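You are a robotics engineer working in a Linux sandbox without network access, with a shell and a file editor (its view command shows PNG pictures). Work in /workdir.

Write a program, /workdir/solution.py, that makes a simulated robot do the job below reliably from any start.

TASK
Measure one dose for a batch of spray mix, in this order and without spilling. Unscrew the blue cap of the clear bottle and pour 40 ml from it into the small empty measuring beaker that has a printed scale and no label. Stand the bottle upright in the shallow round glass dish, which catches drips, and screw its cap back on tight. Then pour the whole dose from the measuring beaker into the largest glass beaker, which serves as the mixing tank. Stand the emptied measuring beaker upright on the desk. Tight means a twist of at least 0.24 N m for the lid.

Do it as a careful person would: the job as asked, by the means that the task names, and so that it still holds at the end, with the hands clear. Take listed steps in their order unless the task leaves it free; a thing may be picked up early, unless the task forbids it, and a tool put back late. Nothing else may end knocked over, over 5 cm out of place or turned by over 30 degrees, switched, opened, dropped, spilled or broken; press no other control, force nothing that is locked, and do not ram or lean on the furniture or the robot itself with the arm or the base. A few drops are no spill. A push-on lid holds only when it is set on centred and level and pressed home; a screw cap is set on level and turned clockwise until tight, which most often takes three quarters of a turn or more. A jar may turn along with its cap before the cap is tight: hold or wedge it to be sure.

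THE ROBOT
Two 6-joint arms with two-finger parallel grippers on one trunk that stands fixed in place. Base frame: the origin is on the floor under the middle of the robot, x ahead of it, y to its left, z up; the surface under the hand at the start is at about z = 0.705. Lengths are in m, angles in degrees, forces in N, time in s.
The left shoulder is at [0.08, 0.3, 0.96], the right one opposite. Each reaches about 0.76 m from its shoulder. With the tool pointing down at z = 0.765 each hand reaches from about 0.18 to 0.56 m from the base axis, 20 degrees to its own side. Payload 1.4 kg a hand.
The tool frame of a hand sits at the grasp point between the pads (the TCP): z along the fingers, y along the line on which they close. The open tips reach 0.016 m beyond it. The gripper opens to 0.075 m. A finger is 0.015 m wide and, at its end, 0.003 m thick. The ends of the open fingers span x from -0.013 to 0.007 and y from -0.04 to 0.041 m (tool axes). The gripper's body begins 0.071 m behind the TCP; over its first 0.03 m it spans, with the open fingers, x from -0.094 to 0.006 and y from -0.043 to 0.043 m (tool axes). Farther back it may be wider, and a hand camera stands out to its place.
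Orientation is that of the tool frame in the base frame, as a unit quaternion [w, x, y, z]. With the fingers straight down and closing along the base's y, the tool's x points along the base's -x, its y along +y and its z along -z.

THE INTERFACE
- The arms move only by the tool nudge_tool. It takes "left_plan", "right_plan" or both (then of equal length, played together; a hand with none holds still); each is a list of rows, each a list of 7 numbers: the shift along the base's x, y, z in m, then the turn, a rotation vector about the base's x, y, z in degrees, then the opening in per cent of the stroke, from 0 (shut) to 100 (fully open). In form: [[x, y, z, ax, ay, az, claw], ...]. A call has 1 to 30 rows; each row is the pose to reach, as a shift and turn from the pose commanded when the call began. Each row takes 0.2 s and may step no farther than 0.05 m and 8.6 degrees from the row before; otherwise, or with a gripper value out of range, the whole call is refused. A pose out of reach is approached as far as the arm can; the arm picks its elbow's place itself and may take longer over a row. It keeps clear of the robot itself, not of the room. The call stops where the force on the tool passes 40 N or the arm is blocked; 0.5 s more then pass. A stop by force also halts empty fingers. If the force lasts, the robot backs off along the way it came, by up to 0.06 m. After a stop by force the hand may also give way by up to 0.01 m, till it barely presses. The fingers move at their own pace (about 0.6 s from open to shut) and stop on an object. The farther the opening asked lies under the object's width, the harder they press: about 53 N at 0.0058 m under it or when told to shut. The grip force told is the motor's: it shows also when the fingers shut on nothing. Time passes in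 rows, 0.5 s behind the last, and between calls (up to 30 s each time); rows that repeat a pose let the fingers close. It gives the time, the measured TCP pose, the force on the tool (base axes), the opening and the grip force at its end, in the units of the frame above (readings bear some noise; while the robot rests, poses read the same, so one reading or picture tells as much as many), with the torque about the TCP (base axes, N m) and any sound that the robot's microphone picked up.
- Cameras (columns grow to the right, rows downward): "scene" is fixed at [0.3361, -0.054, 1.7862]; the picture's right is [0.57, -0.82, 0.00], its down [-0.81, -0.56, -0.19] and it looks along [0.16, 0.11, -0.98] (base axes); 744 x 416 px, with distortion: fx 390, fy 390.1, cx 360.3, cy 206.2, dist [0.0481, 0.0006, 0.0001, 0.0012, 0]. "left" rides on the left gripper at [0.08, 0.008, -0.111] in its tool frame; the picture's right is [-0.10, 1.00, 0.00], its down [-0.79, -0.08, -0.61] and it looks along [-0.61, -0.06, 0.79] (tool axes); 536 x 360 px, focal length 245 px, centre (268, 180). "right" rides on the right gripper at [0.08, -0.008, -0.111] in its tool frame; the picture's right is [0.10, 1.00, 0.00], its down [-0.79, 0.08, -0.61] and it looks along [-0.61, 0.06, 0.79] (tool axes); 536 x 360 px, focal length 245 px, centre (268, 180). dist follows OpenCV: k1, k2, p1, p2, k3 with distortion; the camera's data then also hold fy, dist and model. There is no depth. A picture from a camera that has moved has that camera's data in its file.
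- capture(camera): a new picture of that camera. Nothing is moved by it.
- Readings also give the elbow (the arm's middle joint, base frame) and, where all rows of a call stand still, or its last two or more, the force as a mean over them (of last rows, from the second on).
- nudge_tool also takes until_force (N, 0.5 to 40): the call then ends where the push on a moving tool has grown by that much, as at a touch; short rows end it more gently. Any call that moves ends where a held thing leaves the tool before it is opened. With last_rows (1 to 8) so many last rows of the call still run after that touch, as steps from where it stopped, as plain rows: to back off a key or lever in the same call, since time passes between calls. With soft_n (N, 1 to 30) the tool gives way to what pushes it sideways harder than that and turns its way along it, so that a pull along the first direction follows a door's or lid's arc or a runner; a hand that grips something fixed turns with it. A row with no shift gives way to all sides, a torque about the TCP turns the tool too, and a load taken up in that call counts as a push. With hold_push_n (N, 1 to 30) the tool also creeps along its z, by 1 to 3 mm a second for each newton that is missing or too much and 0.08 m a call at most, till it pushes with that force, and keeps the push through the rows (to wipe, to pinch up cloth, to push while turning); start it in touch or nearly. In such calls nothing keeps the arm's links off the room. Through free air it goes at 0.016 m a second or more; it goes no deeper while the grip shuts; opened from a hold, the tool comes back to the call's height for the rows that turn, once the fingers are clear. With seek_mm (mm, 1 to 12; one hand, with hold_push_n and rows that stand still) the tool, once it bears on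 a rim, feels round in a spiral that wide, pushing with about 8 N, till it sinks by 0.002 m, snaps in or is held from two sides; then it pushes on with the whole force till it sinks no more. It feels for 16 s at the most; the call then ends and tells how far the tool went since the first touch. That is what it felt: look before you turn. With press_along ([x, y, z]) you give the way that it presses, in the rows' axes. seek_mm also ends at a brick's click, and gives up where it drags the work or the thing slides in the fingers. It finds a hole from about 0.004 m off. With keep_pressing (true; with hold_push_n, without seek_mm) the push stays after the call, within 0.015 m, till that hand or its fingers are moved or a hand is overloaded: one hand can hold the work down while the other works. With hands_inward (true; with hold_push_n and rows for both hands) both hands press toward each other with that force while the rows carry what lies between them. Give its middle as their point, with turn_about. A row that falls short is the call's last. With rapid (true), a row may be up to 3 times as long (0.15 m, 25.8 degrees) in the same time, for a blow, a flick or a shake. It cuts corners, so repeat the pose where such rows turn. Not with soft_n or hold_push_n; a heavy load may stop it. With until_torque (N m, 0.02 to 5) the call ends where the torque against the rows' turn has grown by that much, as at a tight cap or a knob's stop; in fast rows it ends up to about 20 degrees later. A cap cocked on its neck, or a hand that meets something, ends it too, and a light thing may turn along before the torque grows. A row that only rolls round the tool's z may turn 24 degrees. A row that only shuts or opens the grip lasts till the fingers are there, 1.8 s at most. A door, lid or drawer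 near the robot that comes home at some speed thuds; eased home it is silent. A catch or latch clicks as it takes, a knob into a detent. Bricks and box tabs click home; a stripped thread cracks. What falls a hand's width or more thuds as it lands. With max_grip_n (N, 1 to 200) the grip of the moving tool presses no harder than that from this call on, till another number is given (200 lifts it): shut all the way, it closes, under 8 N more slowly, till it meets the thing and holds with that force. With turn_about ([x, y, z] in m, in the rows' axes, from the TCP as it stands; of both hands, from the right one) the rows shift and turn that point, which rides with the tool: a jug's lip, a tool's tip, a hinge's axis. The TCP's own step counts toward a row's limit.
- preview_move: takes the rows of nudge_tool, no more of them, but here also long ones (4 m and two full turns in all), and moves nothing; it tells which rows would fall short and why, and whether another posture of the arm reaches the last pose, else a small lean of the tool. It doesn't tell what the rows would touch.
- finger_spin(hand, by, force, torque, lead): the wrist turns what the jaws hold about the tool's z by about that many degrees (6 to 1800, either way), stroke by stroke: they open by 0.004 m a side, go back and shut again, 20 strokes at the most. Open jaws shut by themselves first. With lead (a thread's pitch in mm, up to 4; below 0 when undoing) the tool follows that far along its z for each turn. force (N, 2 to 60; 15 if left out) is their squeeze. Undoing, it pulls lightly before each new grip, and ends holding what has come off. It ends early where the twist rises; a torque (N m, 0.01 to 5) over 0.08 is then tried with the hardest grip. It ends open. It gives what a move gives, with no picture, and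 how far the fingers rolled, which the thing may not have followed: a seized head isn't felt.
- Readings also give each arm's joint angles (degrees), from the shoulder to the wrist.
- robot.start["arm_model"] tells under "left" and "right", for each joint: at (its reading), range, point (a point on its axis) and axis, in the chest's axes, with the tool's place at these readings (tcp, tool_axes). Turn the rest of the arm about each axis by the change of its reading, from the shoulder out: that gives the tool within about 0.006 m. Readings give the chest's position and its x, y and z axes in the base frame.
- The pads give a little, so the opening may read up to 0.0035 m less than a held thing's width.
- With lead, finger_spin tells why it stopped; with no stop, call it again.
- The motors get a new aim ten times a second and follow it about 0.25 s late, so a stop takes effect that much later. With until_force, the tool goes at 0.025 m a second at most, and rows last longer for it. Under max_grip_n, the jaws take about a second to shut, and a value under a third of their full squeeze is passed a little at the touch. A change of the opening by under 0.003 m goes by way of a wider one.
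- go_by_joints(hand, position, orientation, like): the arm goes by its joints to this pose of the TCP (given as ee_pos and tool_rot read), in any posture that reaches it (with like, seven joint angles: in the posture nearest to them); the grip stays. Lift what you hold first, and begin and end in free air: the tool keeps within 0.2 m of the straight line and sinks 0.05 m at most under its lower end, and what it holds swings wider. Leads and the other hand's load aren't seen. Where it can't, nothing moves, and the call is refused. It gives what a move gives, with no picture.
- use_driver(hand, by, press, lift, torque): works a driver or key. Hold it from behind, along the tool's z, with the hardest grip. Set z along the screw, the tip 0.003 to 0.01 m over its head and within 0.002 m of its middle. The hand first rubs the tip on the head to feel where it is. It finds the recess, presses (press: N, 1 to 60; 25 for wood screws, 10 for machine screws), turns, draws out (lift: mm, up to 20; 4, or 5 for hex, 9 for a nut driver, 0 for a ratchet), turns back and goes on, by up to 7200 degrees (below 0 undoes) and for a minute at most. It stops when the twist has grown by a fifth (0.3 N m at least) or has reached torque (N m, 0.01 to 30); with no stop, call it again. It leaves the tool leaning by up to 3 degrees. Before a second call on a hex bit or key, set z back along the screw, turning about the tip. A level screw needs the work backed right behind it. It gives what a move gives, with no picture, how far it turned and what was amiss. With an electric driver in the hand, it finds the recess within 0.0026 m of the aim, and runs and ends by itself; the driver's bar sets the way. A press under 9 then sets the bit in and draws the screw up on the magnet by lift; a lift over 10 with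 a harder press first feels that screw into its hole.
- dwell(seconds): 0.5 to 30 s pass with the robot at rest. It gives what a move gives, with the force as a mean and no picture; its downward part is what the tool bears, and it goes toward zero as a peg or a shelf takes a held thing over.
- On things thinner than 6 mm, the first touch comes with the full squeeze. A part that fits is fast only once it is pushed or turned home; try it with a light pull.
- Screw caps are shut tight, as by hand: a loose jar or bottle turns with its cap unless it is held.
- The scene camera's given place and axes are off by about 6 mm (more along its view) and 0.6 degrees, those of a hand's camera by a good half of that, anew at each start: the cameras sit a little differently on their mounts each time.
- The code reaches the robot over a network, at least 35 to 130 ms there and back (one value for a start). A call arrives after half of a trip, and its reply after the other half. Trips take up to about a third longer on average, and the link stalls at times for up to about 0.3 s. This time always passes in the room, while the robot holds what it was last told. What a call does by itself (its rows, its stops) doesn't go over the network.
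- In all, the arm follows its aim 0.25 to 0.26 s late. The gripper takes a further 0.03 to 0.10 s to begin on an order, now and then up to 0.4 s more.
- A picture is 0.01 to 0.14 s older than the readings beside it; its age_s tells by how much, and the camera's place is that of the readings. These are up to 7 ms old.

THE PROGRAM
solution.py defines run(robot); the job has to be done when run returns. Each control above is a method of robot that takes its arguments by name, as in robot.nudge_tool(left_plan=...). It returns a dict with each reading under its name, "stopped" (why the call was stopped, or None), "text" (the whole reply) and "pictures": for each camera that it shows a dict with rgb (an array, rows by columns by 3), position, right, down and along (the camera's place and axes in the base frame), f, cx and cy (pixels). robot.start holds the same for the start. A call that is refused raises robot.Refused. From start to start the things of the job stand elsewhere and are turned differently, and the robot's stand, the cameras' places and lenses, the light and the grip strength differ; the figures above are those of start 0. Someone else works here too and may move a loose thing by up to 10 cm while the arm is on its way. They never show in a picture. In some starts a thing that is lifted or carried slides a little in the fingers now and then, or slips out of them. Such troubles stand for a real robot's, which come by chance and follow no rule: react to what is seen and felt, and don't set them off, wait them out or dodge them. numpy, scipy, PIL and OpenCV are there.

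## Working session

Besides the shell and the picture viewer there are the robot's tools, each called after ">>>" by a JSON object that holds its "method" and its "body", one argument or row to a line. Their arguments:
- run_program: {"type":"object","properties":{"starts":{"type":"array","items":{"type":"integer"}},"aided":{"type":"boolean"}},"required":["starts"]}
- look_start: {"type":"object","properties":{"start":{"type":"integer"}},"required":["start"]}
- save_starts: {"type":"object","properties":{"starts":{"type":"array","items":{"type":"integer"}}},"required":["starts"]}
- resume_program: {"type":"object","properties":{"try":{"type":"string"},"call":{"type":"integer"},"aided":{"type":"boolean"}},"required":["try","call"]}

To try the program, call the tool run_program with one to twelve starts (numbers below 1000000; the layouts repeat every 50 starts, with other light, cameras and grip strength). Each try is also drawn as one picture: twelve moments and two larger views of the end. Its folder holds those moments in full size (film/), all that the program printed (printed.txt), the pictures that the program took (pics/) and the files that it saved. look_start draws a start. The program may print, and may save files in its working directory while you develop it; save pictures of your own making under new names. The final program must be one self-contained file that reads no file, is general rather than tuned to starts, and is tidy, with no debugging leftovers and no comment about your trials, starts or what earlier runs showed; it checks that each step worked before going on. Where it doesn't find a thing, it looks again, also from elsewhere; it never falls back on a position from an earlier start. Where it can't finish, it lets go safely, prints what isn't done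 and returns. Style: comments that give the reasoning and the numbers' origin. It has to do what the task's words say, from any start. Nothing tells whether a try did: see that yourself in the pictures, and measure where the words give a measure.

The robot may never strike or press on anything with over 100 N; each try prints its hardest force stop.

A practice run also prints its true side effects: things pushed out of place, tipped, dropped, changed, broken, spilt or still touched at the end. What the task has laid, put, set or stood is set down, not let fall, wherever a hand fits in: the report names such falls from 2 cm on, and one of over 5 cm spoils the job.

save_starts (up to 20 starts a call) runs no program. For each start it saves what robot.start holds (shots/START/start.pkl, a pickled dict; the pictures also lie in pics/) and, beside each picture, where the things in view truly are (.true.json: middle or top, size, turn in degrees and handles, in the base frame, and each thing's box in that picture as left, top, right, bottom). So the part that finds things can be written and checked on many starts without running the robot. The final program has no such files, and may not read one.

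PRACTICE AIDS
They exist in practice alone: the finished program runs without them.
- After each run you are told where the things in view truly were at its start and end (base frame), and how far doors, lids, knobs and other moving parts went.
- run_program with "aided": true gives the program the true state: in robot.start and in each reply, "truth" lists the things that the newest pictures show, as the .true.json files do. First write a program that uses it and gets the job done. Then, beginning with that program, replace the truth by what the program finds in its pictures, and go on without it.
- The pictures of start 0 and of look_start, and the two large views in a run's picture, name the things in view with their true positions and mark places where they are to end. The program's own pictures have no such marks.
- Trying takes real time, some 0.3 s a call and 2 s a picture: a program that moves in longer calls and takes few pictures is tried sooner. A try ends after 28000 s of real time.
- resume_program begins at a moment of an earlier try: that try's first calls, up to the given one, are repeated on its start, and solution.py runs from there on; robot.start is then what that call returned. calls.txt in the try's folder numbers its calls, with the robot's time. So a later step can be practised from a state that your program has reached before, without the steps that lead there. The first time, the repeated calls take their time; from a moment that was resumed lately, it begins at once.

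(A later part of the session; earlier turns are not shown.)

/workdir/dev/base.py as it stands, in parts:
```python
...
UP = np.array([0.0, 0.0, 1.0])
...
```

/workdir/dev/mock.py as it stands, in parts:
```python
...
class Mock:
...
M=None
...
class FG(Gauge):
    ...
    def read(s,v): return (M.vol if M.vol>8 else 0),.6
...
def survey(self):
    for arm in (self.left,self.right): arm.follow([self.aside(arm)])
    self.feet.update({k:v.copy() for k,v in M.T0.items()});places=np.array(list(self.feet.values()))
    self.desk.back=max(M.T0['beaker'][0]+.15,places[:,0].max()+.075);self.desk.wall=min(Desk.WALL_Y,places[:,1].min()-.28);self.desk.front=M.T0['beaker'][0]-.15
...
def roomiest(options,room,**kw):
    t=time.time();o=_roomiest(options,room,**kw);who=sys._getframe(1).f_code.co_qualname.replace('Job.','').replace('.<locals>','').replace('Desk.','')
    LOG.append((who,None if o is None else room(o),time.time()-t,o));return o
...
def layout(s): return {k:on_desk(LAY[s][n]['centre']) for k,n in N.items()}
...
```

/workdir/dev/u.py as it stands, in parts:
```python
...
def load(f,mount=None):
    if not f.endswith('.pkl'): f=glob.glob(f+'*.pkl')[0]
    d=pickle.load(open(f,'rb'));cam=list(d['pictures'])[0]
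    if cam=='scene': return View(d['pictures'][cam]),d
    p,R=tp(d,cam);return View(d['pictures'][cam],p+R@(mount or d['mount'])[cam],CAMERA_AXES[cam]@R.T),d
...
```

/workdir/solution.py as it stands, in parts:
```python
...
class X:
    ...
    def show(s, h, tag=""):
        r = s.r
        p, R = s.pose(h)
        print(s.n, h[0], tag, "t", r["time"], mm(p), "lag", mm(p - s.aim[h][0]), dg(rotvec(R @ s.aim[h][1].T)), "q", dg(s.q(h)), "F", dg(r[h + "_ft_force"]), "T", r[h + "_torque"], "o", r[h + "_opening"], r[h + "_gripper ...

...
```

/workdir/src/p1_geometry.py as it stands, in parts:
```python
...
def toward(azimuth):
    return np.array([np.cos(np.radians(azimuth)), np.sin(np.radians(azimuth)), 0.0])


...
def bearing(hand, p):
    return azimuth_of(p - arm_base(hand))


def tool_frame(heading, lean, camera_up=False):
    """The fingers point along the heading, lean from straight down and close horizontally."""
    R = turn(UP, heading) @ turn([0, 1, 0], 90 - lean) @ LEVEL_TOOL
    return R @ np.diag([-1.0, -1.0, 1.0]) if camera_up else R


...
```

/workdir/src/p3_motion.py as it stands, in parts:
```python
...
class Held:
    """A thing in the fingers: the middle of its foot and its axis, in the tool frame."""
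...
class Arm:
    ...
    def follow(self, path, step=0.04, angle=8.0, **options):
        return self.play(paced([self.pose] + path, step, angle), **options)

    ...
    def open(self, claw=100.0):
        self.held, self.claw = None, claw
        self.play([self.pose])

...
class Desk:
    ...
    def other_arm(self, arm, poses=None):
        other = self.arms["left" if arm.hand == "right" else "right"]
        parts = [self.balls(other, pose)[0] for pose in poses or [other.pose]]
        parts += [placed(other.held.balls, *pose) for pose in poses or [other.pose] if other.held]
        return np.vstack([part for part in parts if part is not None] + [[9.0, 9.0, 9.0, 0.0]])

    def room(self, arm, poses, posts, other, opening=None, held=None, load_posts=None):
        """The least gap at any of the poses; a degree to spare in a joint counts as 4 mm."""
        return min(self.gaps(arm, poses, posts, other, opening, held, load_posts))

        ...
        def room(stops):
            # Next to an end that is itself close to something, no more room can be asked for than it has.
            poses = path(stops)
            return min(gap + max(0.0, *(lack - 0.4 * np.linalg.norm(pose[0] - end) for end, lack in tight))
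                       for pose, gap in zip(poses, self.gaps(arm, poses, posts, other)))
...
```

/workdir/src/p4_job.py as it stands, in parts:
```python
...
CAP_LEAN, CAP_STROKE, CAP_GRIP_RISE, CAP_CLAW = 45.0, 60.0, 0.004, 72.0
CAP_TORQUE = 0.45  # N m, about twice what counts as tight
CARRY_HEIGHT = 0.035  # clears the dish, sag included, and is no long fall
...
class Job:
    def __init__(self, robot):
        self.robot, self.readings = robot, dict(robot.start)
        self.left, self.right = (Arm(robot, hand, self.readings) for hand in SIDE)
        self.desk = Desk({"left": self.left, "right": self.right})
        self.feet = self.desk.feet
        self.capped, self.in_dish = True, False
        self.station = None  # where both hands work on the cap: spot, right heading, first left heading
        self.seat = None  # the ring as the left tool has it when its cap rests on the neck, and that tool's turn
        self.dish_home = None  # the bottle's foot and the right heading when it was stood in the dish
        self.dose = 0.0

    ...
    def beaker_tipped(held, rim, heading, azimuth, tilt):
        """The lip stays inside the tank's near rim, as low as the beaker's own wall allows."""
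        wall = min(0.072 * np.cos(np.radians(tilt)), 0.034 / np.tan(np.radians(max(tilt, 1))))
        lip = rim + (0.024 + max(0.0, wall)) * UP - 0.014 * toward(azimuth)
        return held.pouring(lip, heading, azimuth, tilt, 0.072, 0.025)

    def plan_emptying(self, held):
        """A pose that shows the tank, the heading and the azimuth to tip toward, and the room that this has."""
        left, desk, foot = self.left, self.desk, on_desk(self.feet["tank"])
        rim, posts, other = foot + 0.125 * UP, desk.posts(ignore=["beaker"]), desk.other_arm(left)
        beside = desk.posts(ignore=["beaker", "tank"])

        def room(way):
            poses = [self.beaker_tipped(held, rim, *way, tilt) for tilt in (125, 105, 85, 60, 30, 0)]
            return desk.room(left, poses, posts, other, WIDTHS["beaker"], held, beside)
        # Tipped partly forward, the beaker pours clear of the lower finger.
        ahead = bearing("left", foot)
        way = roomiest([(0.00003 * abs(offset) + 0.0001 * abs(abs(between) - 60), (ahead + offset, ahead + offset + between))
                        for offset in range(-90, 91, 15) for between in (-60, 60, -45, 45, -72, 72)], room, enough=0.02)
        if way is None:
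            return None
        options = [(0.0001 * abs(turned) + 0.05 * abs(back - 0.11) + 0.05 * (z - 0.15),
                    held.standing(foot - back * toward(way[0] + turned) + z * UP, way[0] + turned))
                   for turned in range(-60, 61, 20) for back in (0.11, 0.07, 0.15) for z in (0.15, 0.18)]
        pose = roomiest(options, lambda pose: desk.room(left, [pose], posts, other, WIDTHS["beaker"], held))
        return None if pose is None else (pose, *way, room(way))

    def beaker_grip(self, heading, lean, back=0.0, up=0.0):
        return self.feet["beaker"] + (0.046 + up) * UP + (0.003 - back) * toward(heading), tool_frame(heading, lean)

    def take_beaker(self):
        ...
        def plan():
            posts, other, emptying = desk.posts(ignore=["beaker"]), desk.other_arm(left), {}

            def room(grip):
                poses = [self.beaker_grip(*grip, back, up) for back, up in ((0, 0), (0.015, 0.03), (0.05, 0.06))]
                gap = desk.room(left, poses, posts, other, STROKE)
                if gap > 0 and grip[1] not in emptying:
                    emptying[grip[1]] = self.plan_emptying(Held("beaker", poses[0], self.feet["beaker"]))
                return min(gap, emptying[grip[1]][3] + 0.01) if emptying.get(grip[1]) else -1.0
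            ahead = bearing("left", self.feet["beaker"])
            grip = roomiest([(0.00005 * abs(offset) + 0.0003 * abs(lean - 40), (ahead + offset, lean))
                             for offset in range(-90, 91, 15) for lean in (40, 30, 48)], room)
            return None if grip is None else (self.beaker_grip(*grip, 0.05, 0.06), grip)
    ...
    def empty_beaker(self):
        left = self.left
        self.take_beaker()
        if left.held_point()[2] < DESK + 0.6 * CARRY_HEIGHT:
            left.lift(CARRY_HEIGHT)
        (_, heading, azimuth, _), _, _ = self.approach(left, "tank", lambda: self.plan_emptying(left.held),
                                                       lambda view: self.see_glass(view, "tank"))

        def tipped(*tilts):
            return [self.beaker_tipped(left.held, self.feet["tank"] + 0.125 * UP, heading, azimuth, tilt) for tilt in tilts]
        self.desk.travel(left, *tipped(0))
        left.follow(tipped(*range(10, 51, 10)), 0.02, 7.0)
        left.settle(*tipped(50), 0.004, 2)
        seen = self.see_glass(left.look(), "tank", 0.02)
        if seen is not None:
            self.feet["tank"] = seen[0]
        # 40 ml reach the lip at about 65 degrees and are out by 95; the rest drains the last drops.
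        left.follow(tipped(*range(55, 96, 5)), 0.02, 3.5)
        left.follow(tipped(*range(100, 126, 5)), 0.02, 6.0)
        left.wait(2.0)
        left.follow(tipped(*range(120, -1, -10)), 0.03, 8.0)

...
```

```bash
cd /workdir/dev; cat > m1.py <<'E'
from mock import *
import mock
for s in (0,7,18):
    T=layout(s);M=mock.M=Mock(T);M.T0=T;j=Job(M);j.survey()
    left,desk=j.left,j.desk
    j.feet['bottle']=j.feet['dish']
    print(s,{k:np.round(v[:2],2) for k,v in T.items()})
    posts,other=desk.posts(ignore=["beaker"]),desk.other_arm(left)
    ahead=bearing('left',j.feet['beaker'])
    for lean in (30,40,48,60):
        print(lean,[int(1000*desk.room(left,[j.beaker_grip(ahead+o,lean,b,u) for b,u in ((0,0),(.015,.03),(.05,.06))],posts,other,STROKE)) for o in range(-90,91,15)])
        h=Held('beaker',j.beaker_grip(ahead,lean),j.feet['beaker'])
        r=j.plan_emptying(h);print('   ',None if r is None else r[1:])
E
python m1.py
```

```text
0 {'beaker': array([ 0.45, -0.02]), 'dish': array([ 0.54, -0.16]), 'tank': array([0.35, 0.16]), 'bottle': array([ 0.43, -0.11])}
30 [22, 43, 43, 29, 0, -5, 13, 43, 43, 43, 43, 43, 22]
    None
40 [-100, 45, 45, 22, -8, -18, 5, 45, 45, 45, 45, 45, -100]
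    None
48 [-100, 46, 46, 19, -24, -24, 0, 45, 46, 46, 46, 46, -100]
    None
60 [-100, 22, 22, 19, -31, -49, 0, 22, 22, 22, 22, 22, -100]
    None
7 {'beaker': array([ 0.45, -0.02]), 'dish': array([ 0.42, -0.32]), 'tank': array([0.51, 0.29]), 'bottle': array([ 0.38, -0.16])}
30 [22, 43, 43, 43, 43, 43, 43, 43, 43, 43, 43, 43, 22]
    None
40 [-100, 45, 45, 45, 45, 45, 45, 45, 45, 45, 45, 45, -100]
    None
48 [-100, 46, 46, 46, 46, 46, 46, 46, 46, 46, 46, 46, -100]
    None
60 [-100, 22, 22, 22, 22, 22, 22, 22, 22, 22, 22, 22, -100]
    None
18 {'beaker': array([ 0.45, -0.07]), 'dish': array([ 0.51, -0.42]), 'tank': array([0.37, 0.17]), 'bottle': array([ 0.41, -0.23])}
30 [-100, 43, 43, 43, 29, 34, 43, 43, 43, 43, 43, 43, -100]
    None
40 [-100, 45, 45, 34, 6, 14, 45, 45, 45, 45, 45, 45, -100]
    None
48 [-100, 39, 46, 29, -2, 7, 46, 46, 46, 46, 46, 42, -100]
    None
60 [-100, 22, 22, 22, -2, 7, 22, 22, 22, 22, 22, 22, -100]
    None
```

```bash
cd /workdir/dev; cat > m2.py <<'E'
from mock import *
import mock
for s in (0,7):
    T=layout(s);M=mock.M=Mock(T);M.T0=T;j=Job(M);j.survey()
    left,desk=j.left,j.desk
    j.feet['bottle']=j.feet['dish']
    posts,other=desk.posts(ignore=["beaker"]),desk.other_arm(left);beside = desk.posts(ignore=["beaker", "tank"])
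    ahead=bearing('left',j.feet['beaker'])
    rim=j.feet['tank']+.125*UP;a2=bearing('left',rim)
    for lean,up in ((40,False),(60,False),(56,True)):
        h=Held('beaker',(j.beaker_grip(ahead,lean)[0],tool_frame(ahead,lean,up)),j.feet['beaker'])
        for between in (-90,-60,-30,30,60,90):
            out=[]
            for o in range(-90,91,30):
                poses=[j.beaker_tipped(h,rim,a2+o,a2+o+between,t) for t in (0,30,60,85,105,120)]
                out.append(','.join('%d'%min(99,1000*desk.room(left,[p],posts,other,.051,h,beside)) if desk.room(left,[p],posts,other,.051,h,beside)>-.09 else 'x' for p in poses))
            print(s,lean,up,between,' | '.join(out))
E
python m2.py
```

```text
0 40 False -90 55,45,18,x,x,x | 57,47,18,x,x,x | 57,47,18,x,x,x | 57,47,18,-1,x,x | 57,47,18,x,x,x | 57,47,x,x,x,x | 40,x,x,x,x,x
0 40 False -60 39,46,16,8,x,x | 57,46,16,8,x,x | 57,46,16,8,-8,x | 57,46,16,8,x,x | 57,46,16,x,x,x | 57,46,x,x,x,x | 24,0,x,x,x,x
0 40 False -30 25,48,21,18,5,x | 57,48,21,18,5,-5 | 57,48,21,18,x,x | 57,48,21,x,x,x | 46,48,21,x,x,x | 57,48,7,x,x,x | 15,45,13,x,x,x
0 40 False 30 15,45,13,x,x,x | 57,48,7,x,x,x | 57,48,21,x,x,x | 57,48,21,x,x,x | 49,48,21,18,x,x | 57,48,21,18,5,-5 | 25,48,21,18,5,x
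0 40 False 60 24,0,x,x,x,x | 57,46,x,x,x,x | 57,46,16,x,x,x | 57,46,16,8,x,x | 57,46,16,8,-8,x | 57,46,16,8,x,x | 39,46,16,8,x,x
0 40 False 90 40,x,x,x,x,x | 57,47,x,x,x,x | 57,47,18,x,x,x | 57,47,18,-1,x,x | 57,47,18,x,x,x | 57,47,18,x,x,x | 55,45,18,x,x,x
0 60 False -90 x,x,x,-2,x,x | 60,50,19,x,x,x | 60,50,15,x,x,x | 43,25,10,x,x,x | 37,40,19,-2,x,x | 60,50,x,x,x,x | x,x,x,x,x,x
0 60 False -60 x,x,x,x,x,x | 60,48,17,12,x,x | 60,48,17,12,3,x | 31,48,17,12,3,-5 | 31,48,17,12,x,x | 57,48,17,x,x,x | x,x,x,x,x,x
0 60 False -30 x,11,22,17,20,x | 60,51,22,17,24,15 | 60,51,22,17,24,15 | 31,51,22,17,x,x | 21,42,22,6,x,x | 56,51,22,x,x,x | x,23,20,x,x,x
0 60 False 30 x,23,20,x,x,x | 60,51,22,x,x,x | 42,51,22,6,x,x | 21,51,22,17,x,x | 27,44,22,17,24,15 | 60,51,22,17,24,15 | x,11,22,17,20,x
0 60 False 60 x,x,x,x,x,x | 60,48,17,x,x,x | 39,48,17,12,x,x | 29,48,17,12,3,-5 | 42,48,17,12,3,x | 60,48,17,12,x,x | x,x,x,x,x,x
0 60 False 90 x,x,x,x,x,x | 60,50,x,x,x,x | 39,50,19,-2,x,x | 31,32,19,x,x,x | 44,24,9,x,x,x | 60,50,15,x,x,x | x,x,x,-2,x,x
0 56 True -90 37,40,12,-3,x,x | 54,40,12,x,x,x | x,x,x,x,x,x | x,x,x,x,x,x | x,x,x,x,x,x | 39,40,12,x,x,x | 54,x,x,x,x,x
0 56 True -60 23,44,16,13,22,x | 54,44,16,13,8,x | x,x,16,13,-1,x | x,x,x,x,x,x | x,x,x,x,x,x | 29,44,16,x,x,x | 42,4,x,x,x,x
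0 56 True -30 16,47,22,20,28,19 | 54,47,22,20,28,36 | x,x,x,x,x,x | x,x,x,x,x,x | x,x,x,x,x,x | 27,47,20,x,x,x | 29,36,21,x,x,x
0 56 True 30 29,36,21,x,x,x | 54,47,20,x,x,x | x,x,x,x,x,x | x,x,x,x,x,x | x,x,x,x,x,x | 40,47,22,20,28,36 | 16,47,22,20,28,31
0 56 True 60 42,4,x,x,x,x | 54,44,16,x,x,x | x,x,x,x,x,x | x,x,x,x,x,x | x,x,8,13,18,x | 54,44,16,9,-3,x | 23,44,16,13,10,x
0 56 True 90 54,x,x,x,x,x | 54,40,12,x,x,x | x,x,x,x,x,x | x,x,x,x,x,x | x,x,x,x,x,x | 54,40,12,x,x,x | 37,40,12,-3,x,x
7 40 False -90 x,47,18,-1,x,x | 57,47,18,x,x,x | 57,47,18,-1,x,x | 57,47,18,-1,x,x | 57,47,18,x,x,x | 57,28,x,x,x,x | 52,x,x,x,x,x
7 40 False -60 x,46,16,8,x,x | 57,46,16,8,-8,x | 57,46,16,8,-8,x | 57,46,16,8,x,x | 57,46,x,x,x,x | 57,4,x,x,x,x | 37,x,x,x,x,x
7 40 False -30 x,48,21,18,x,x | 57,48,21,18,5,-5 | 57,48,21,x,x,x | 57,48,x,x,x,x | 57,48,x,x,x,x | 57,25,x,x,x,x | 18,x,x,x,x,x
7 40 False 30 18,x,x,x,x,x | 57,25,x,x,x,x | 57,48,x,x,x,x | 57,48,x,x,x,x | 57,48,21,x,x,x | 57,48,21,18,5,-5 | x,48,21,18,x,x
7 40 False 60 37,x,x,x,x,x | 57,4,x,x,x,x | 57,46,x,x,x,x | 57,46,16,8,x,x | 57,46,16,8,-8,x | 57,46,16,8,-8,x | x,46,16,8,x,x
7 40 False 90 52,x,x,x,x,x | 57,28,x,x,x,x | 57,47,18,x,x,x | 57,47,18,-1,x,x | 57,47,18,-1,x,x | 57,47,18,x,x,x | x,47,18,-1,x,x
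7 60 False -90 x,x,x,-2,x,x | 60,50,19,x,x,x | 60,50,19,x,x,x | 60,50,19,-2,x,x | 60,50,19,-2,x,x | 60,50,x,x,x,x | x,x,x,x,x,x
7 60 False -60 x,12,8,x,x,x | 60,48,17,12,3,x | 60,48,17,12,3,x | 60,48,17,12,3,-5 | 60,48,17,x,x,x | 60,48,x,x,x,x | x,x,x,x,x,x
7 60 False -30 x,35,22,17,0,x | 60,51,22,17,24,15 | 60,51,22,17,24,x | 60,51,22,x,x,x | 60,51,22,x,x,x | 60,51,x,x,x,x | x,x,x,x,x,x
7 60 False 30 x,x,x,x,x,x | 60,51,x,x,x,x | 60,51,22,x,x,x | 60,51,22,x,x,x | 60,51,22,17,24,x | 60,51,22,17,24,15 | x,35,22,17,0,x
7 60 False 60 x,x,x,x,x,x | 60,48,x,x,x,x | 60,48,17,x,x,x | 60,48,17,12,3,-5 | 60,48,17,12,3,x | 60,48,17,12,3,x | x,12,8,x,x,x
7 60 False 90 x,x,x,x,x,x | 60,50,x,x,x,x | 60,50,19,-2,x,x | 60,50,19,-2,x,x | 60,50,19,x,x,x | 60,50,19,x,x,x | x,x,x,-2,x,x
7 56 True -90 x,40,12,-3,x,x | 50,40,12,-3,x,x | x,x,12,x,x,x | x,x,x,x,x,x | x,x,x,-3,x,x | 37,40,x,x,x,x | 12,x,x,x,x,x
7 56 True -60 x,44,16,13,22,24 | 54,44,16,13,22,11 | x,x,16,13,22,24 | x,x,x,x,x,x | x,x,x,x,x,x | 54,44,x,x,x,x | x,x,x,x,x,x
7 56 True -30 x,47,22,20,28,36 | 54,47,22,20,28,36 | x,x,x,x,x,x | x,x,x,x,x,x | x,x,x,x,x,x | 54,47,x,x,x,x | x,x,x,x,x,x
7 56 True 30 x,x,x,x,x,x | 54,47,x,x,x,x | x,x,x,x,x,x | x,x,x,x,x,x | x,x,x,x,x,x | 54,47,22,20,28,36 | x,47,22,20,28,36
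7 56 True 60 x,x,x,x,x,x | 54,44,x,x,x,x | x,x,x,x,x,x | x,x,x,x,x,x | x,x,16,13,22,24 | 54,44,16,13,22,11 | x,44,16,13,22,24
7 56 True 90 12,x,x,x,x,x | 37,40,x,x,x,x | x,x,x,-3,x,x | x,x,x,x,x,x | x,x,12,x,x,x | 50,40,12,-3,x,x | x,40,12,-3,x,x
```

```bash
cd /workdir; python - <<'E'
import re
s=open('src/p4_job.py').read()
s=s.replace("for tilt in (125, 105, 85, 60, 30, 0)]\n            return desk.room(left, poses","for tilt in (120, 105, 85, 60, 30, 0)]\n            return desk.room(left, poses")
s=s.replace("""way = roomiest([(0.00003 * abs(offset) + 0.0001 * abs(abs(between) - 60), (ahead + offset, ahead + offset + between))
                        for offset in range(-90, 91, 15) for between in (-60, 60, -45, 45, -72, 72)], room, enough=0.02)""",
"""way = roomiest([(0.00002 * abs(offset) + 0.0001 * abs(abs(between) - 35), (ahead + offset, ahead + offset + between))
                        for offset in range(-90, 91, 15) for between in (-35, 35, -20, 20, -50, 50)], room, enough=0.02)""")
s=s.replace("""    def beaker_grip(self, heading, lean, back=0.0, up=0.0):
        return self.feet["beaker"] + (0.046 + up) * UP + (0.003 - back) * toward(heading), tool_frame(heading, lean)""",
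"""    def beaker_grip(self, heading, camera_up, back=0.0, up=0.0):
        return (self.feet["beaker"] + (0.046 + up) * UP + (0.003 - back) * toward(heading),
                tool_frame(heading, BEAKER_LEAN, camera_up))""")
s=s.replace("""grip = roomiest([(0.00005 * abs(offset) + 0.0003 * abs(lean - 40), (ahead + offset, lean))
                             for offset in range(-90, 91, 15) for lean in (40, 30, 48)], room)""",
"""grip = roomiest([(0.00005 * abs(abs(offset) - 68 * camera_up), (ahead + offset, camera_up))
                             for offset in range(-90, 91, 10) for camera_up in (True, False)], room)""")
s=s.replace("CAP_TORQUE =","BEAKER_LEAN = 55.0\nCAP_TORQUE =")
s=s.replace("left.follow(tipped(*range(100, 126, 5)), 0.02, 6.0)","left.follow(tipped(*range(100, 121, 5)), 0.02, 6.0)").replace("tipped(*range(120, -1, -10))","tipped(*range(110, -1, -10))")
open('src/p4_job.py','w').write(s)
E
cd dev; (python mock.py 0 1 2 3 4 5 6 7 8 9 > a.txt &) ; python mock.py 10 11 12 13 14 15 16 17 18 19 > b.txt; sleep 8; cat a.txt b.txt | cut -c1-330
```

```text
0 41.5ml   t226 c149 p63 cpu2 spare11 W(0.43,-0.11) drag0.12 plan_station:19 plan_emptying:17
1 41.5ml   t232 c147 p62 cpu1 spare14 W(0.36,-0.18) drag0.20 plan_emptying:17
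2 41.5ml   t233 c147 p62 cpu2 spare8 W(0.38,-0.14) drag0.15 plan_emptying:17 take_beaker.plan:17
3 41.5ml   t239 c153 p63 cpu1 spare8 W(0.38,-0.14) drag0.26 plan_emptying:17
4 41.5ml   t231 c147 p62 cpu2 spare15 W(0.38,-0.14) drag0.19 take_bottle.plan:18 plan_emptying:17
5 41.5ml   t237 c149 p62 cpu1 spare6 W(0.42,-0.08) drag0.25 plan_emptying:17
6 41.5ml   t239 c153 p63 cpu2 spare10 W(0.38,-0.14) drag0.23 plan_emptying:17
7 41.5ml   t231 c147 p62 cpu1 spare9 W(0.38,-0.16) drag0.17 take_bottle.plan:20 plan_emptying:17
8 41.5ml   t229 c147 p62 cpu3 spare7 W(0.36,-0.18) drag0.17 plan_emptying:17
9 While trying to unscrew the cap: there is no spot at which both hands can work on the cap While trying to unscrew the cap: there is no spot at which both hands can work on the cap While trying to unscrew the cap: there is no spot at which both hands can work on the cap Not done: unscrew the cap; pour 40 ml into the measuring b
10 41.5ml   t230 c147 p62 cpu2 spare8 W(0.40,-0.12) drag0.17 plan_emptying:17
11 41.5ml   t237 c151 p63 cpu1 spare17 W(0.38,-0.14) drag0.20 plan_emptying:17
12 41.5ml   t231 c149 p63 cpu1 spare9 W(0.42,-0.10) drag0.13 plan_emptying:17
13 41.5ml   t229 c145 p62 cpu1 spare8 W(0.40,-0.10) drag0.14 plan_emptying:17
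14 While trying to unscrew the cap: there is no spot at which both hands can work on the cap While trying to unscrew the cap: there is no spot at which both hands can work on the cap While trying to unscrew the cap: there is no spot at which both hands can work on the cap Not done: unscrew the cap; pour 40 ml into the measuring 
15 41.5ml   t230 c147 p62 cpu1 spare9 W(0.38,-0.14) drag0.16 plan_emptying:17
16 41.5ml While trying to pour the dose into the tank: the left hand has no clear way While trying to pour the dose into the tank: the left hand has no clear way While trying to pour the dose into the tank: the left hand has no clear way Not done: pour the dose into the tank; stand the measuring beaker on the desk  t204 c138 p60
17 41.5ml   t226 c145 p62 cpu2 spare12 W(0.40,-0.10) drag0.11 plan_emptying:17
18 41.5ml   t246 c155 p63 cpu1 spare11 W(0.38,-0.14) drag0.31 plan_emptying:17
19 41.5ml   t239 c153 p63 cpu2 spare14 W(0.38,-0.14) drag0.27 plan_emptying:17
```

```bash
cd /workdir; df -h . | tail -1; du -sh runs; python - <<'E'
import pickle
f=open('runs/008_start7/rec.pkl','rb');st=pickle.load(f);print(st.keys())
k=0
while True:
    try:n,kw,r=pickle.load(f)
    except EOFError:break
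    k+=1
    if k in (100,101,102): print(k,n,list(r.keys()),[ (t['name'],t['centre']) if 'name' in t else t for t in r.get('truth',[])][:4] if isinstance(r.get('truth'),list) else r.get('truth'));print(r['text'][:900])
E
ls runs/008_start7 | head -20; head -5 runs/008_start7/calls.txt | cut -c1-200
```

```text
/dev/vda        252G  1.9G   80G   3% /
429M	runs
dict_keys(['stopped', 'text', 'time', 'left_ee_pos', 'left_tool_rot', 'left_ft_force', 'left_torque', 'left_opening', 'left_gripper_force', 'left_joint angles', 'left_elbow', 'right_ee_pos', 'right_tool_rot', 'right_ft_force', 'right_torque', 'right_opening', 'right_gripper_force', 'right_joint angles', 'right_elbow', 'chest position', 'chest axes', 'truth', 'pictures', 'arm_model'])
100 nudge_tool ['stopped', 'text', 'time', 'left_ee_pos', 'left_tool_rot', 'left_ft_force', 'left_torque', 'left_opening', 'left_gripper_force', 'left_joint angles', 'left_elbow', 'right_ee_pos', 'right_tool_rot', 'right_ft_force', 'right_torque', 'right_opening', 'right_gripper_force', 'right_joint angles', 'right_elbow', "left joints allow a turn about the tool's z of", 'chest position', 'chest axes', 'truth', 'pictures'] [('working methanol bottle', [0.381, -0.152, 0.776]), ('one hundred millilitre beaker', [0.45, -0.02, 0.741]), ('petri dish', [0.381, -0.162, 0.712]), ('large beaker', [0.512, 0.293, 0.768])]
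time: 102.0
left_ee_pos: [0.387, -0.1602, 0.8567]
left_tool_rot: [0.349, 0.397, 0.831, -0.172]
left_ft_force: [1.2, -2.4, 2.9]
left_torque: [0.12, 0.1, 0.0]
left_opening: 0.0322
left_gripper_force: 54.6
left_joint angles: [55.1, 40.9, 0.0, 87.0, 6.3, 92.4, 3.0]
left_elbow: [0.1714, 0.1431, 1.1586]
right_ee_pos: [0.3788, -0.1511, 0.7772]
right_tool_rot: [-0.375, 0.563, 0.668, 0.31]
right_ft_force: [1.3, 1.3, -0.5]
right_torque: [0.18, -0.11, 0.01]
right_opening: 0.0639
right_gripper_force: 55.0
right_joint angles: [-2.2, 55.3, 0.0, 106.1, 37.8, 33.9, 67.8]
right_elbow: [0.2987, -0.3093, 1.1102]
left joints allow a turn about the tool's z of: [120.0, -110.0]
chest position: [-0.0001, -0.0, 0.9599]
chest axes: [[1.0, 0.0, 0.0001], [0.0, 1.0, 0.0], [-0.0001, 0.0, 1.0]]
101 capture ['stopped', 'text', 'taken', 'truth', 'pictures'] [('working methanol bottle', [0.381, -0.152, 0.776]), ('one hundred millilitre beaker', [0.45, -0.02, 0.741]), ('petri dish', [0.381, -0.162, 0.712]), ('large beaker', [0.512, 0.293, 0.768])]
taken
102 nudge_tool ['stopped', 'text', 'time', 'left_ee_pos', 'left_tool_rot', 'left_ft_force', 'left_torque', 'left_opening', 'left_gripper_force', 'left_joint angles', 'left_elbow', 'right_ee_pos', 'right_tool_rot', 'right_ft_force', 'right_torque', 'right_opening', 'right_gripper_force', 'right_joint angles', 'right_elbow', "left joints allow a turn about the tool's z of", 'chest position', 'chest axes', 'truth', 'pictures'] [('working methanol bottle', [0.38, -0.153, 0.776]), ('one hundred millilitre beaker', [0.45, -0.02, 0.741]), ('petri dish', [0.381, -0.162, 0.712]), ('large beaker', [0.512, 0.293, 0.768])]
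time: 103.4
left_ee_pos: [0.3901, -0.1674, 0.8565]
left_tool_rot: [0.364, 0.393, 0.825, -0.181]
left_ft_force: [-1.6, 2.6, 6.2]
left_torque: [0.16, 0.11, 0.01]
left_opening: 0.0322
left_gripper_force: 54.3
left_joint angles: [55.2, 41.5, 0.0, 87.5, 3.0, 92.4, 3.2]
left_elbow: [0.1718, 0.1409, 1.1597]
right_ee_pos: [0.3781, -0.1517, 0.7768]
right_tool_rot: [-0.375, 0.564, 0.668, 0.308]
right_ft_force: [1.4, -2.0, 0.2]
right_torque: [0.15, 0.01, 0.03]
right_opening: 0.0639
right_gripper_force: 54.4
right_joint angles: [-2.2, 55.3, 0.0, 106.0, 38.0, 34.1, 67.8]
right_elbow: [0.2987, -0.3093, 1.1102]
left joints allow a turn about the tool's z of: [120.0, -110.0]
chest position: [-0.0002, -0.0, 0.9599]
chest axes: [[1.0, 0.0, 0.0001], [0.0, 1.0, 0.0], [-0.0001, 0.0, 1.0]]
calls.txt
film.png
p005_right_pre.pkl
p005_right_pre.png
p009_right_pre.pkl
p009_right_pre.png
p012_right_mid.pkl
p012_right_mid.png
p015_right_in.pkl
p015_right_in.png
p017_right_shut.pkl
p017_right_shut.png
p021_left_pre.pkl
p021_left_pre.png
p022_scene_.pkl
p022_scene_.png
p026_left_at.pkl
p026_left_at.png
p029_left_tw.pkl
p029_left_tw.png
1 1.0 s nudge_tool
2 2.2 s nudge_tool
3 7.8 s nudge_tool
4 8.8 s nudge_tool
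5 8.8 s capture
```

```bash
cd /workdir; cat > dev/wrap.py <<'E'


# ---- development wrapper
import sys as _sys, pickle as _pickle
REPLAY = globals().get("REPLAY")
_N = {"working methanol bottle": "B", "lid": "L", "one hundred millilitre beaker": "b", "petri dish": "D", "large beaker": "T"}
def _f(v, k=1000): return "(" + ",".join("%.0f" % (k * x) for x in v) + ")"
def _g(v): return "None" if v is None else "(" + ",".join("%.1f" % (1000 * x) for x in v) + ")"
class Dev:
    def __init__(s, robot, replay=None):
        s.robot, s.k, s.old, s.last, s.T, s.t = robot, 0, [], {}, {}, 0
        s.Refused = getattr(robot, "Refused", RuntimeError)
        s.start = getattr(robot, "start", None)
        if replay:
            with open("/workdir/runs/%s/rec.pkl" % replay[0], "rb") as f:
                s.start = _pickle.load(f)
                while len(s.old) < replay[1]:
                    try: s.old.append(_pickle.load(f))
                    except EOFError: break
        s.f = open("rec.pkl" if robot is not None else "/dev/null", "wb")
        s.out = open("log.txt" if robot is not None else "/workdir/dev/replay.txt", "w")
        _pickle.dump(s.start, s.f)
    def log(s, *a):
        print(*a, file=s.out, flush=True)
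    def chain(s):
        f, names = _sys._getframe(2), []
        while f:
            n = f.f_code.co_name
            if n not in ("run", "<module>", "play", "follow", "call", "<lambda>", "look", "<listcomp>", "wrapped") and "self" in f.f_locals and type(f.f_locals["self"]).__name__ in ("Job", "Arm", "Desk"): names.append(n)
            f = f.f_back
        return ">".join(names[::-1])
    def __getattr__(s, name):
        def call(**kw):
            if s.k < len(s.old):
                n, _, r = s.old[s.k]
                assert n == name, ("replay differs", s.k, n, name)
            elif s.robot is None:
                raise SystemExit("end of replay")
            else:
                r = getattr(s.robot, name)(**kw)
            s.k += 1
            _pickle.dump((name, kw, r), s.f); s.f.flush()
            s.t = r.get("time", s.t)
            line = "%d t%.0f %s " % (s.k, s.t, s.chain())
            if name == "capture": line += "PIC " + kw["camera"]
            for h in ("left", "right"):
                if h + "_plan" in kw:
                    rows = kw[h + "_plan"]
                    line += "%s%d d%s r%s c%.0f ->%s F%s M%s o%.1f " % (h[0].upper(), len(rows), _f(rows[-1][:3]), _f(rows[-1][3:6], 1), rows[-1][6], _f(r[h + "_ee_pos"]), _f(r[h + "_ft_force"], 1), _f(r[h + "_torque"], 100), 1000 * r[h + "_opening"])
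            line += " ".join("%s=%s" % kv for kv in kw.items() if not kv[0].endswith("_plan") and kv[0] != "camera")
            if r.get("stopped"): line += " STOP:" + str(r["stopped"])
            extra = [l for l in r["text"].split("\n") if l.strip() and not l.startswith(("time", "left_", "right_", "chest", "left joints", "right joints", "taken"))]
            if extra: line += " TXT:" + " ".join(extra)[:200]
            for t in r.get("truth") or []:
                k = _N.get(t["name"])
                if k:
                    s.T[k] = t
                    v = np.r_[1000 * np.array(t["centre"]), t.get("tilt", 0) or 0, (t.get("yaw", 0) or 0) / 3]
                    if k not in s.last or np.abs(v - s.last[k]).max() > 1.01:
                        s.last[k] = v; line += " |%s%s t%.0f y%.0f" % (k, _f(v[:3], 1), v[3], 3 * v[4])
            s.log(line)
            return r
        return call
def _spy(owner, name, show):
    inner = owner[name] if isinstance(owner, dict) else getattr(owner, name)
    def wrapped(*a, **kw):
        out = inner(*a, **kw)
        try: DEV.log("    %s %s" % (name, show(out, *a, **kw)))
        except Exception as e: DEV.log("    %s ?%r" % (name, e))
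        return out
    if isinstance(owner, dict): owner[name] = wrapped
    else: setattr(owner, name, wrapped)
_spy(globals(), "fit_ring", lambda o, v, near, *a, **k: "near%s -> %s" % (_g(near), _g(o)))
_spy(globals(), "fit_cap", lambda o, v, near, *a, **k: "near%s -> %s" % (_g(near), _g(o)))
_spy(Lines, "find", lambda o, s, name, near, r: "%s near%s r%.2f -> %.2f %s axis%s" % (name, _f(near), r, o[0], _g(o[1]), _f(o[2][:2], 57)))
_spy(Lines, "bottle_axis", lambda o, *a: _f(o[:2], 57))
_spy(Gauge, "read", lambda o, *a: str(np.round(o, 2)))
_spy(Job, "survey", lambda o, j: str({k: _f(v[:2]) for k, v in j.feet.items()}) + " front %.3f back %.3f cams %s %s" % (j.desk.front, j.desk.back, _g(j.left.camera), _g(j.right.camera)))
_spy(Job, "plan_station", lambda o, j: "%s %.0f %.0f" % (_f(j.station[0][:2]), *j.station[1:]))
_spy(Job, "off_seat", lambda o, *a: _g(o))
_spy(Job, "recover", lambda o, j, t: "TROUBLE " + str(t))
_job_run = run
def run(robot):
    global DEV
    DEV = Dev(robot, REPLAY)
    _job_run(DEV)
E
cat > dev/mk.sh <<'E'
#!/bin/bash
# mk.sh [folder call] : dev build;  extra patches in dev/extra.py
cd /workdir
cat src/p1*.py src/p2*.py src/p3*.py src/p4*.py > solution.py
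[ -n "$1" ] && echo "REPLAY = ('$1', $2)" >> solution.py
[ -f dev/extra.py ] && cat dev/extra.py >> solution.py
cat dev/wrap.py >> solution.py
python -c "compile(open('solution.py').read(),'s','exec')"
E
chmod +x dev/mk.sh; sed -i 's/^        self.dose = 0.0$/        self.beaker_home = None  # the same for the measuring beaker and the left hand\n        self.dose = 0.0/' src/p4_job.py; dev/mk.sh
```

```text
(no output)
```

>>> {"method": "run_program", "body": {
  "starts": [0,7,18,12],
  "aided": true
}}

```text
start 0: the program ran to its end; ended at 305 s after 244 calls; force stops 0; side effects: none; picture: runs/010_start0/film.png
truly, at the start (base frame, m): working methanol bottle middle [0.432, -0.111, 0.771], turned 156.0 degrees; one hundred millilitre beaker middle [0.45, -0.02, 0.741], turned -90.0 degrees; petri dish middle [0.538, -0.164, 0.712], turned 2.0 degrees; large beaker middle [0.352, 0.159, 0.768], turned 11.0 degrees; preparation desk middle [0.7, 0.325, 0.354], turned -90.0 degrees; lid middle [0.432, -0.111, 0.833], turned 156.0 degrees; red-capped sample vial middle [0.62, 0.17, 0.725], turned -110.0 degrees; white bench wipe middle [0.644, 0.318, 0.708], its own corners [[0.57, 0.386, 0.708], [0.576, 0.249, 0.71], [0.714, 0.25, 0.708], [0.707, 0.388, 0.71]], 100% lying open; blank data disc middle [0.66, -0.25, 0.706], turned -107.0 degrees; green-capped standard vial middle [0.62, 0.13, 0.725], turned -101.0 degrees; sample vial middle [0.66, 0.17, 0.725], turned -72.0 degrees; sample vial middle [0.66, 0.15, 0.725], turned -85.0 degrees; white-capped blank vial middle [0.62, 0.09, 0.725], turned -74.0 degrees; sample vial middle [0.66, 0.13, 0.725], turned -98.0 degrees; solvent beaker middle [0.63, 0.52, 0.741], turned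 -90.0 degrees; vial rack of the day middle [0.64, 0.1, 0.714], turned -90.0 degrees
truly, at the end (base frame, m): working methanol bottle middle [0.539, -0.153, 0.775], turned 140.0 degrees; one hundred millilitre beaker middle [0.451, -0.02, 0.741], turned -90.0 degrees; petri dish middle [0.536, -0.155, 0.712], turned -7.0 degrees; large beaker middle [0.352, 0.159, 0.768], turned 11.0 degrees; preparation desk middle [0.7, 0.325, 0.354], turned -90.0 degrees; lid middle [0.539, -0.153, 0.837], turned 158.0 degrees; white-capped blank vial middle [0.62, 0.09, 0.725], turned -74.0 degrees; sample vial middle [0.66, 0.03, 0.725], turned -96.0 degrees; sample vial middle [0.66, 0.07, 0.725], turned -70.0 degrees; vial rack of the day middle [0.64, 0.1, 0.714], turned -90.0 degrees; extract beaker middle [0.66, -0.1, 0.735], turned -90.0 degrees; sample vial middle [0.66, 0.09, 0.725], turned -107.0 degrees; sample vial middle [0.66, 0.13, 0.725], turned -98.0 degrees; sample vial middle [0.66, 0.15, 0.725], turned -85.0 degrees; blank data disc middle [0.66, -0.25, 0.706], turned -107.0 degrees; white bench wipe middle [0.644, 0.318, 0.708], its own corners [[0.57, 0.386, 0.708], [0.576, 0.249, 0.71], [0.714, 0.25, 0.708], [0.707, 0.388, 0.71]], 100% lying open
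truly, parts that move: timer min key slides from 0 (shut) to 2 (open) mm: -0 at the start, -0 to -0 on the way, -0 at the end; timer start key slides from 0 (shut) to 2 (open) mm: -0 at the start, -0 to -0 on the way, -0 at the end; timer clear key slides from 0 (shut) to 2 (open) mm: -0 at the start, -0 to -0 on the way, -0 at the end; label print key slides from 0 (shut) to 2 (open) mm: -0 at the start, -0 to -0 on the way, -0 at the end
While trying to unscrew the cap: the left hand's camera does not find the cap
39.1 ml are in the measuring beaker
While trying to pour the dose into the tank: the left hand has no clear way
While trying to pour the dose into the tank: the left hand has no clear way
While trying to pour the dose into the tank: the left hand has no clear way
Not done: pour the dose into the tank; stand the measuring beaker on the desk

start 7: the program ran to its end; ended at 326 s after 266 calls; force stops 0; side effects: beaker broken; spilled 49 ml or g; beaker was dropped, not set down; something was spilt; picture: runs/010_start7/film.png
truly, at the start (base frame, m): working methanol bottle middle [0.38, -0.157, 0.771], turned -118.0 degrees; one hundred millilitre beaker middle [0.45, -0.02, 0.741], turned -90.0 degrees; petri dish middle [0.423, -0.32, 0.712], turned -28.0 degrees; large beaker middle [0.512, 0.293, 0.768], turned -79.0 degrees; preparation desk middle [0.7, 0.325, 0.354], turned -90.0 degrees; lid middle [0.38, -0.157, 0.833], turned -118.0 degrees; white bench wipe middle [0.644, 0.318, 0.708], its own corners [[0.57, 0.386, 0.708], [0.576, 0.249, 0.71], [0.714, 0.25, 0.708], [0.707, 0.388, 0.71]], 100% lying open; red-capped sample vial middle [0.62, 0.17, 0.725], turned -110.0 degrees; blank data disc middle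 [0.66, -0.25, 0.706], turned -107.0 degrees; green-capped standard vial middle [0.62, 0.13, 0.725], turned -101.0 degrees; sample vial middle [0.66, 0.17, 0.725], turned -72.0 degrees; sample vial middle [0.66, 0.15, 0.725], turned -85.0 degrees; white-capped blank vial middle [0.62, 0.09, 0.725], turned -74.0 degrees; sample vial middle [0.66, 0.13, 0.725], turned -98.0 degrees; solvent beaker middle [0.63, 0.52, 0.741], turned -90.0 degrees; vial rack of the day middle [0.64, 0.1, 0.714], turned -90.0 degrees
truly, at the end (base frame, m): working methanol bottle middle [0.426, -0.313, 0.775], turned -148.0 degrees; one hundred millilitre beaker middle [7.299, -178.198, -59.964], turned -35.0 degrees; petri dish middle [0.425, -0.306, 0.712], turned -28.0 degrees; large beaker middle [0.512, 0.293, 0.768], turned -79.0 degrees; preparation desk middle [0.7, 0.325, 0.354], turned -90.0 degrees; lid middle [0.426, -0.313, 0.837], turned -119.0 degrees
truly, parts that move: timer start key slides from 0 (shut) to 2 (open) mm: -0 at the start, -0 to -0 on the way, -0 at the end; sniffer switch turns from -7 (shut) to 7 (open) degrees: -7 at the start, -7 to -7 on the way, -7 at the end; timer clear key slides from 0 (shut) to 2 (open) mm: -0 at the start, -0 to -0 on the way, -0 at the end; timer min key slides from 0 (shut) to 2 (open) mm: -0 at the start, -0 to -0 on the way, -0 at the end
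45.9 ml are in the measuring beaker
While trying to pour the dose into the tank: the left hand's camera does not find the tank
While trying to pour the dose into the tank: the left hand's camera does not find the tank
While trying to pour the dose into the tank: the left hand's camera does not find the tank
Not done: pour the dose into the tank; stand the measuring beaker on the desk

start 18: the program ran to its end; ended at 9 s after 12 calls; force stops 0; side effects: none; picture: runs/010_start18/film.png
truly, at the start (base frame, m): working methanol bottle middle [0.41, -0.231, 0.771], turned -151.0 degrees; one hundred millilitre beaker middle [0.45, -0.07, 0.741], turned -90.0 degrees; petri dish middle [0.511, -0.421, 0.712], turned 41.0 degrees; large beaker middle [0.368, 0.174, 0.768], turned -142.0 degrees; preparation desk middle [0.7, 0.275, 0.354], turned -90.0 degrees; lid middle [0.41, -0.231, 0.833], turned -151.0 degrees; white bench wipe middle [0.644, 0.268, 0.708], its own corners [[0.57, 0.336, 0.708], [0.576, 0.199, 0.71], [0.714, 0.2, 0.708], [0.707, 0.338, 0.71]], 100% lying open; blank data disc middle [0.66, -0.3, 0.706], turned -107.0 degrees; solvent beaker middle [0.63, 0.47, 0.741], turned -90.0 degrees; red-capped sample vial middle [0.62, 0.12, 0.725], turned -110.0 degrees; extract beaker middle [0.66, -0.15, 0.735], turned -90.0 degrees; green-capped standard vial middle [0.62, 0.08, 0.725], turned -101.0 degrees; sample vial middle [0.66, 0.12, 0.725], turned -72.0 degrees; sample vial middle [0.66, 0.1, 0.725], turned -85.0 degrees; sample vial middle [0.66, 0.08, 0.725], turned -98.0 degrees; white-capped blank vial middle [0.62, 0.04, 0.725], turned -74.0 degrees
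truly, at the end (base frame, m): working methanol bottle middle [0.41, -0.231, 0.771], turned -151.0 degrees; one hundred millilitre beaker middle [0.45, -0.07, 0.741], turned -90.0 degrees; petri dish middle [0.511, -0.421, 0.712], turned 41.0 degrees; large beaker middle [0.368, 0.174, 0.768], turned -142.0 degrees; preparation desk middle [0.7, 0.275, 0.354], turned -90.0 degrees; lid middle [0.41, -0.231, 0.833], turned -151.0 degrees
While trying to find the things: the dish is not to be seen
While trying to find the things: the dish is not to be seen
While trying to find the things: the dish is not to be seen
Not done: find the things; unscrew the cap; pour 40 ml into the measuring beaker; stand the bottle in the dish; screw the cap on tight; slide the dish back to its place; pour the dose into the tank; stand the measuring beaker on the desk

start 12: the program ran to its end; ended at 384 s after 305 calls; force stops 0; side effects: beaker broken; spilled 64 ml or g; beaker was dropped, not set down; something was spilt; picture: runs/010_start12/film.png
truly, at the start (base frame, m): working methanol bottle middle [0.417, -0.351, 0.771], turned 50.0 degrees; one hundred millilitre beaker middle [0.5, -0.02, 0.741], turned -90.0 degrees; petri dish middle [0.551, -0.127, 0.712], turned 17.0 degrees; large beaker middle [0.515, 0.265, 0.768], turned -86.0 degrees; preparation desk middle [0.75, 0.325, 0.354], turned -90.0 degrees; lid middle [0.417, -0.351, 0.833], turned 50.0 degrees; red-capped sample vial middle [0.67, 0.17, 0.725], turned -110.0 degrees; white bench wipe middle [0.694, 0.318, 0.708], its own corners [[0.62, 0.386, 0.708], [0.626, 0.249, 0.71], [0.764, 0.25, 0.708], [0.757, 0.388, 0.71]], 100% lying open; green-capped standard vial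 middle [0.67, 0.13, 0.725], turned -101.0 degrees; blank data disc middle [0.71, -0.25, 0.706], turned -107.0 degrees; sample vial middle [0.71, 0.17, 0.725], turned -72.0 degrees; white-capped blank vial middle [0.67, 0.09, 0.725], turned -74.0 degrees; sample vial middle [0.71, 0.15, 0.725], turned -85.0 degrees; solvent beaker middle [0.68, 0.52, 0.741], turned -90.0 degrees; sample vial middle [0.71, 0.13, 0.725], turned -98.0 degrees; vial rack of the day middle [0.69, 0.1, 0.714], turned -90.0 degrees
truly, at the end (base frame, m): working methanol bottle middle [0.561, -0.116, 0.775], turned 74.0 degrees; one hundred millilitre beaker middle [7.35, -178.2, -59.966], turned -46.0 degrees; petri dish middle [0.557, -0.111, 0.712], turned 18.0 degrees; large beaker middle [0.515, 0.265, 0.768], turned -86.0 degrees; preparation desk middle [0.75, 0.325, 0.354], turned -90.0 degrees
truly, parts that move: sniffer switch turns from -7 (shut) to 7 (open) degrees: -7 at the start, -7 to -7 on the way, -7 at the end; timer min key slides from 0 (shut) to 2 (open) mm: -0 at the start, -0 to -0 on the way, -0 at the end; timer start key slides from 0 (shut) to 2 (open) mm: -0 at the start, -0 to -0 on the way, -0 at the end
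39.4 ml are in the measuring beaker
While trying to pour the dose into the tank: the left hand's camera does not find the tank
While trying to pour the dose into the tank: the left hand's camera does not find the tank
While trying to pour the dose into the tank: the left hand's camera does not find the tank
Not done: pour the dose into the tank; stand the measuring beaker on the desk
```

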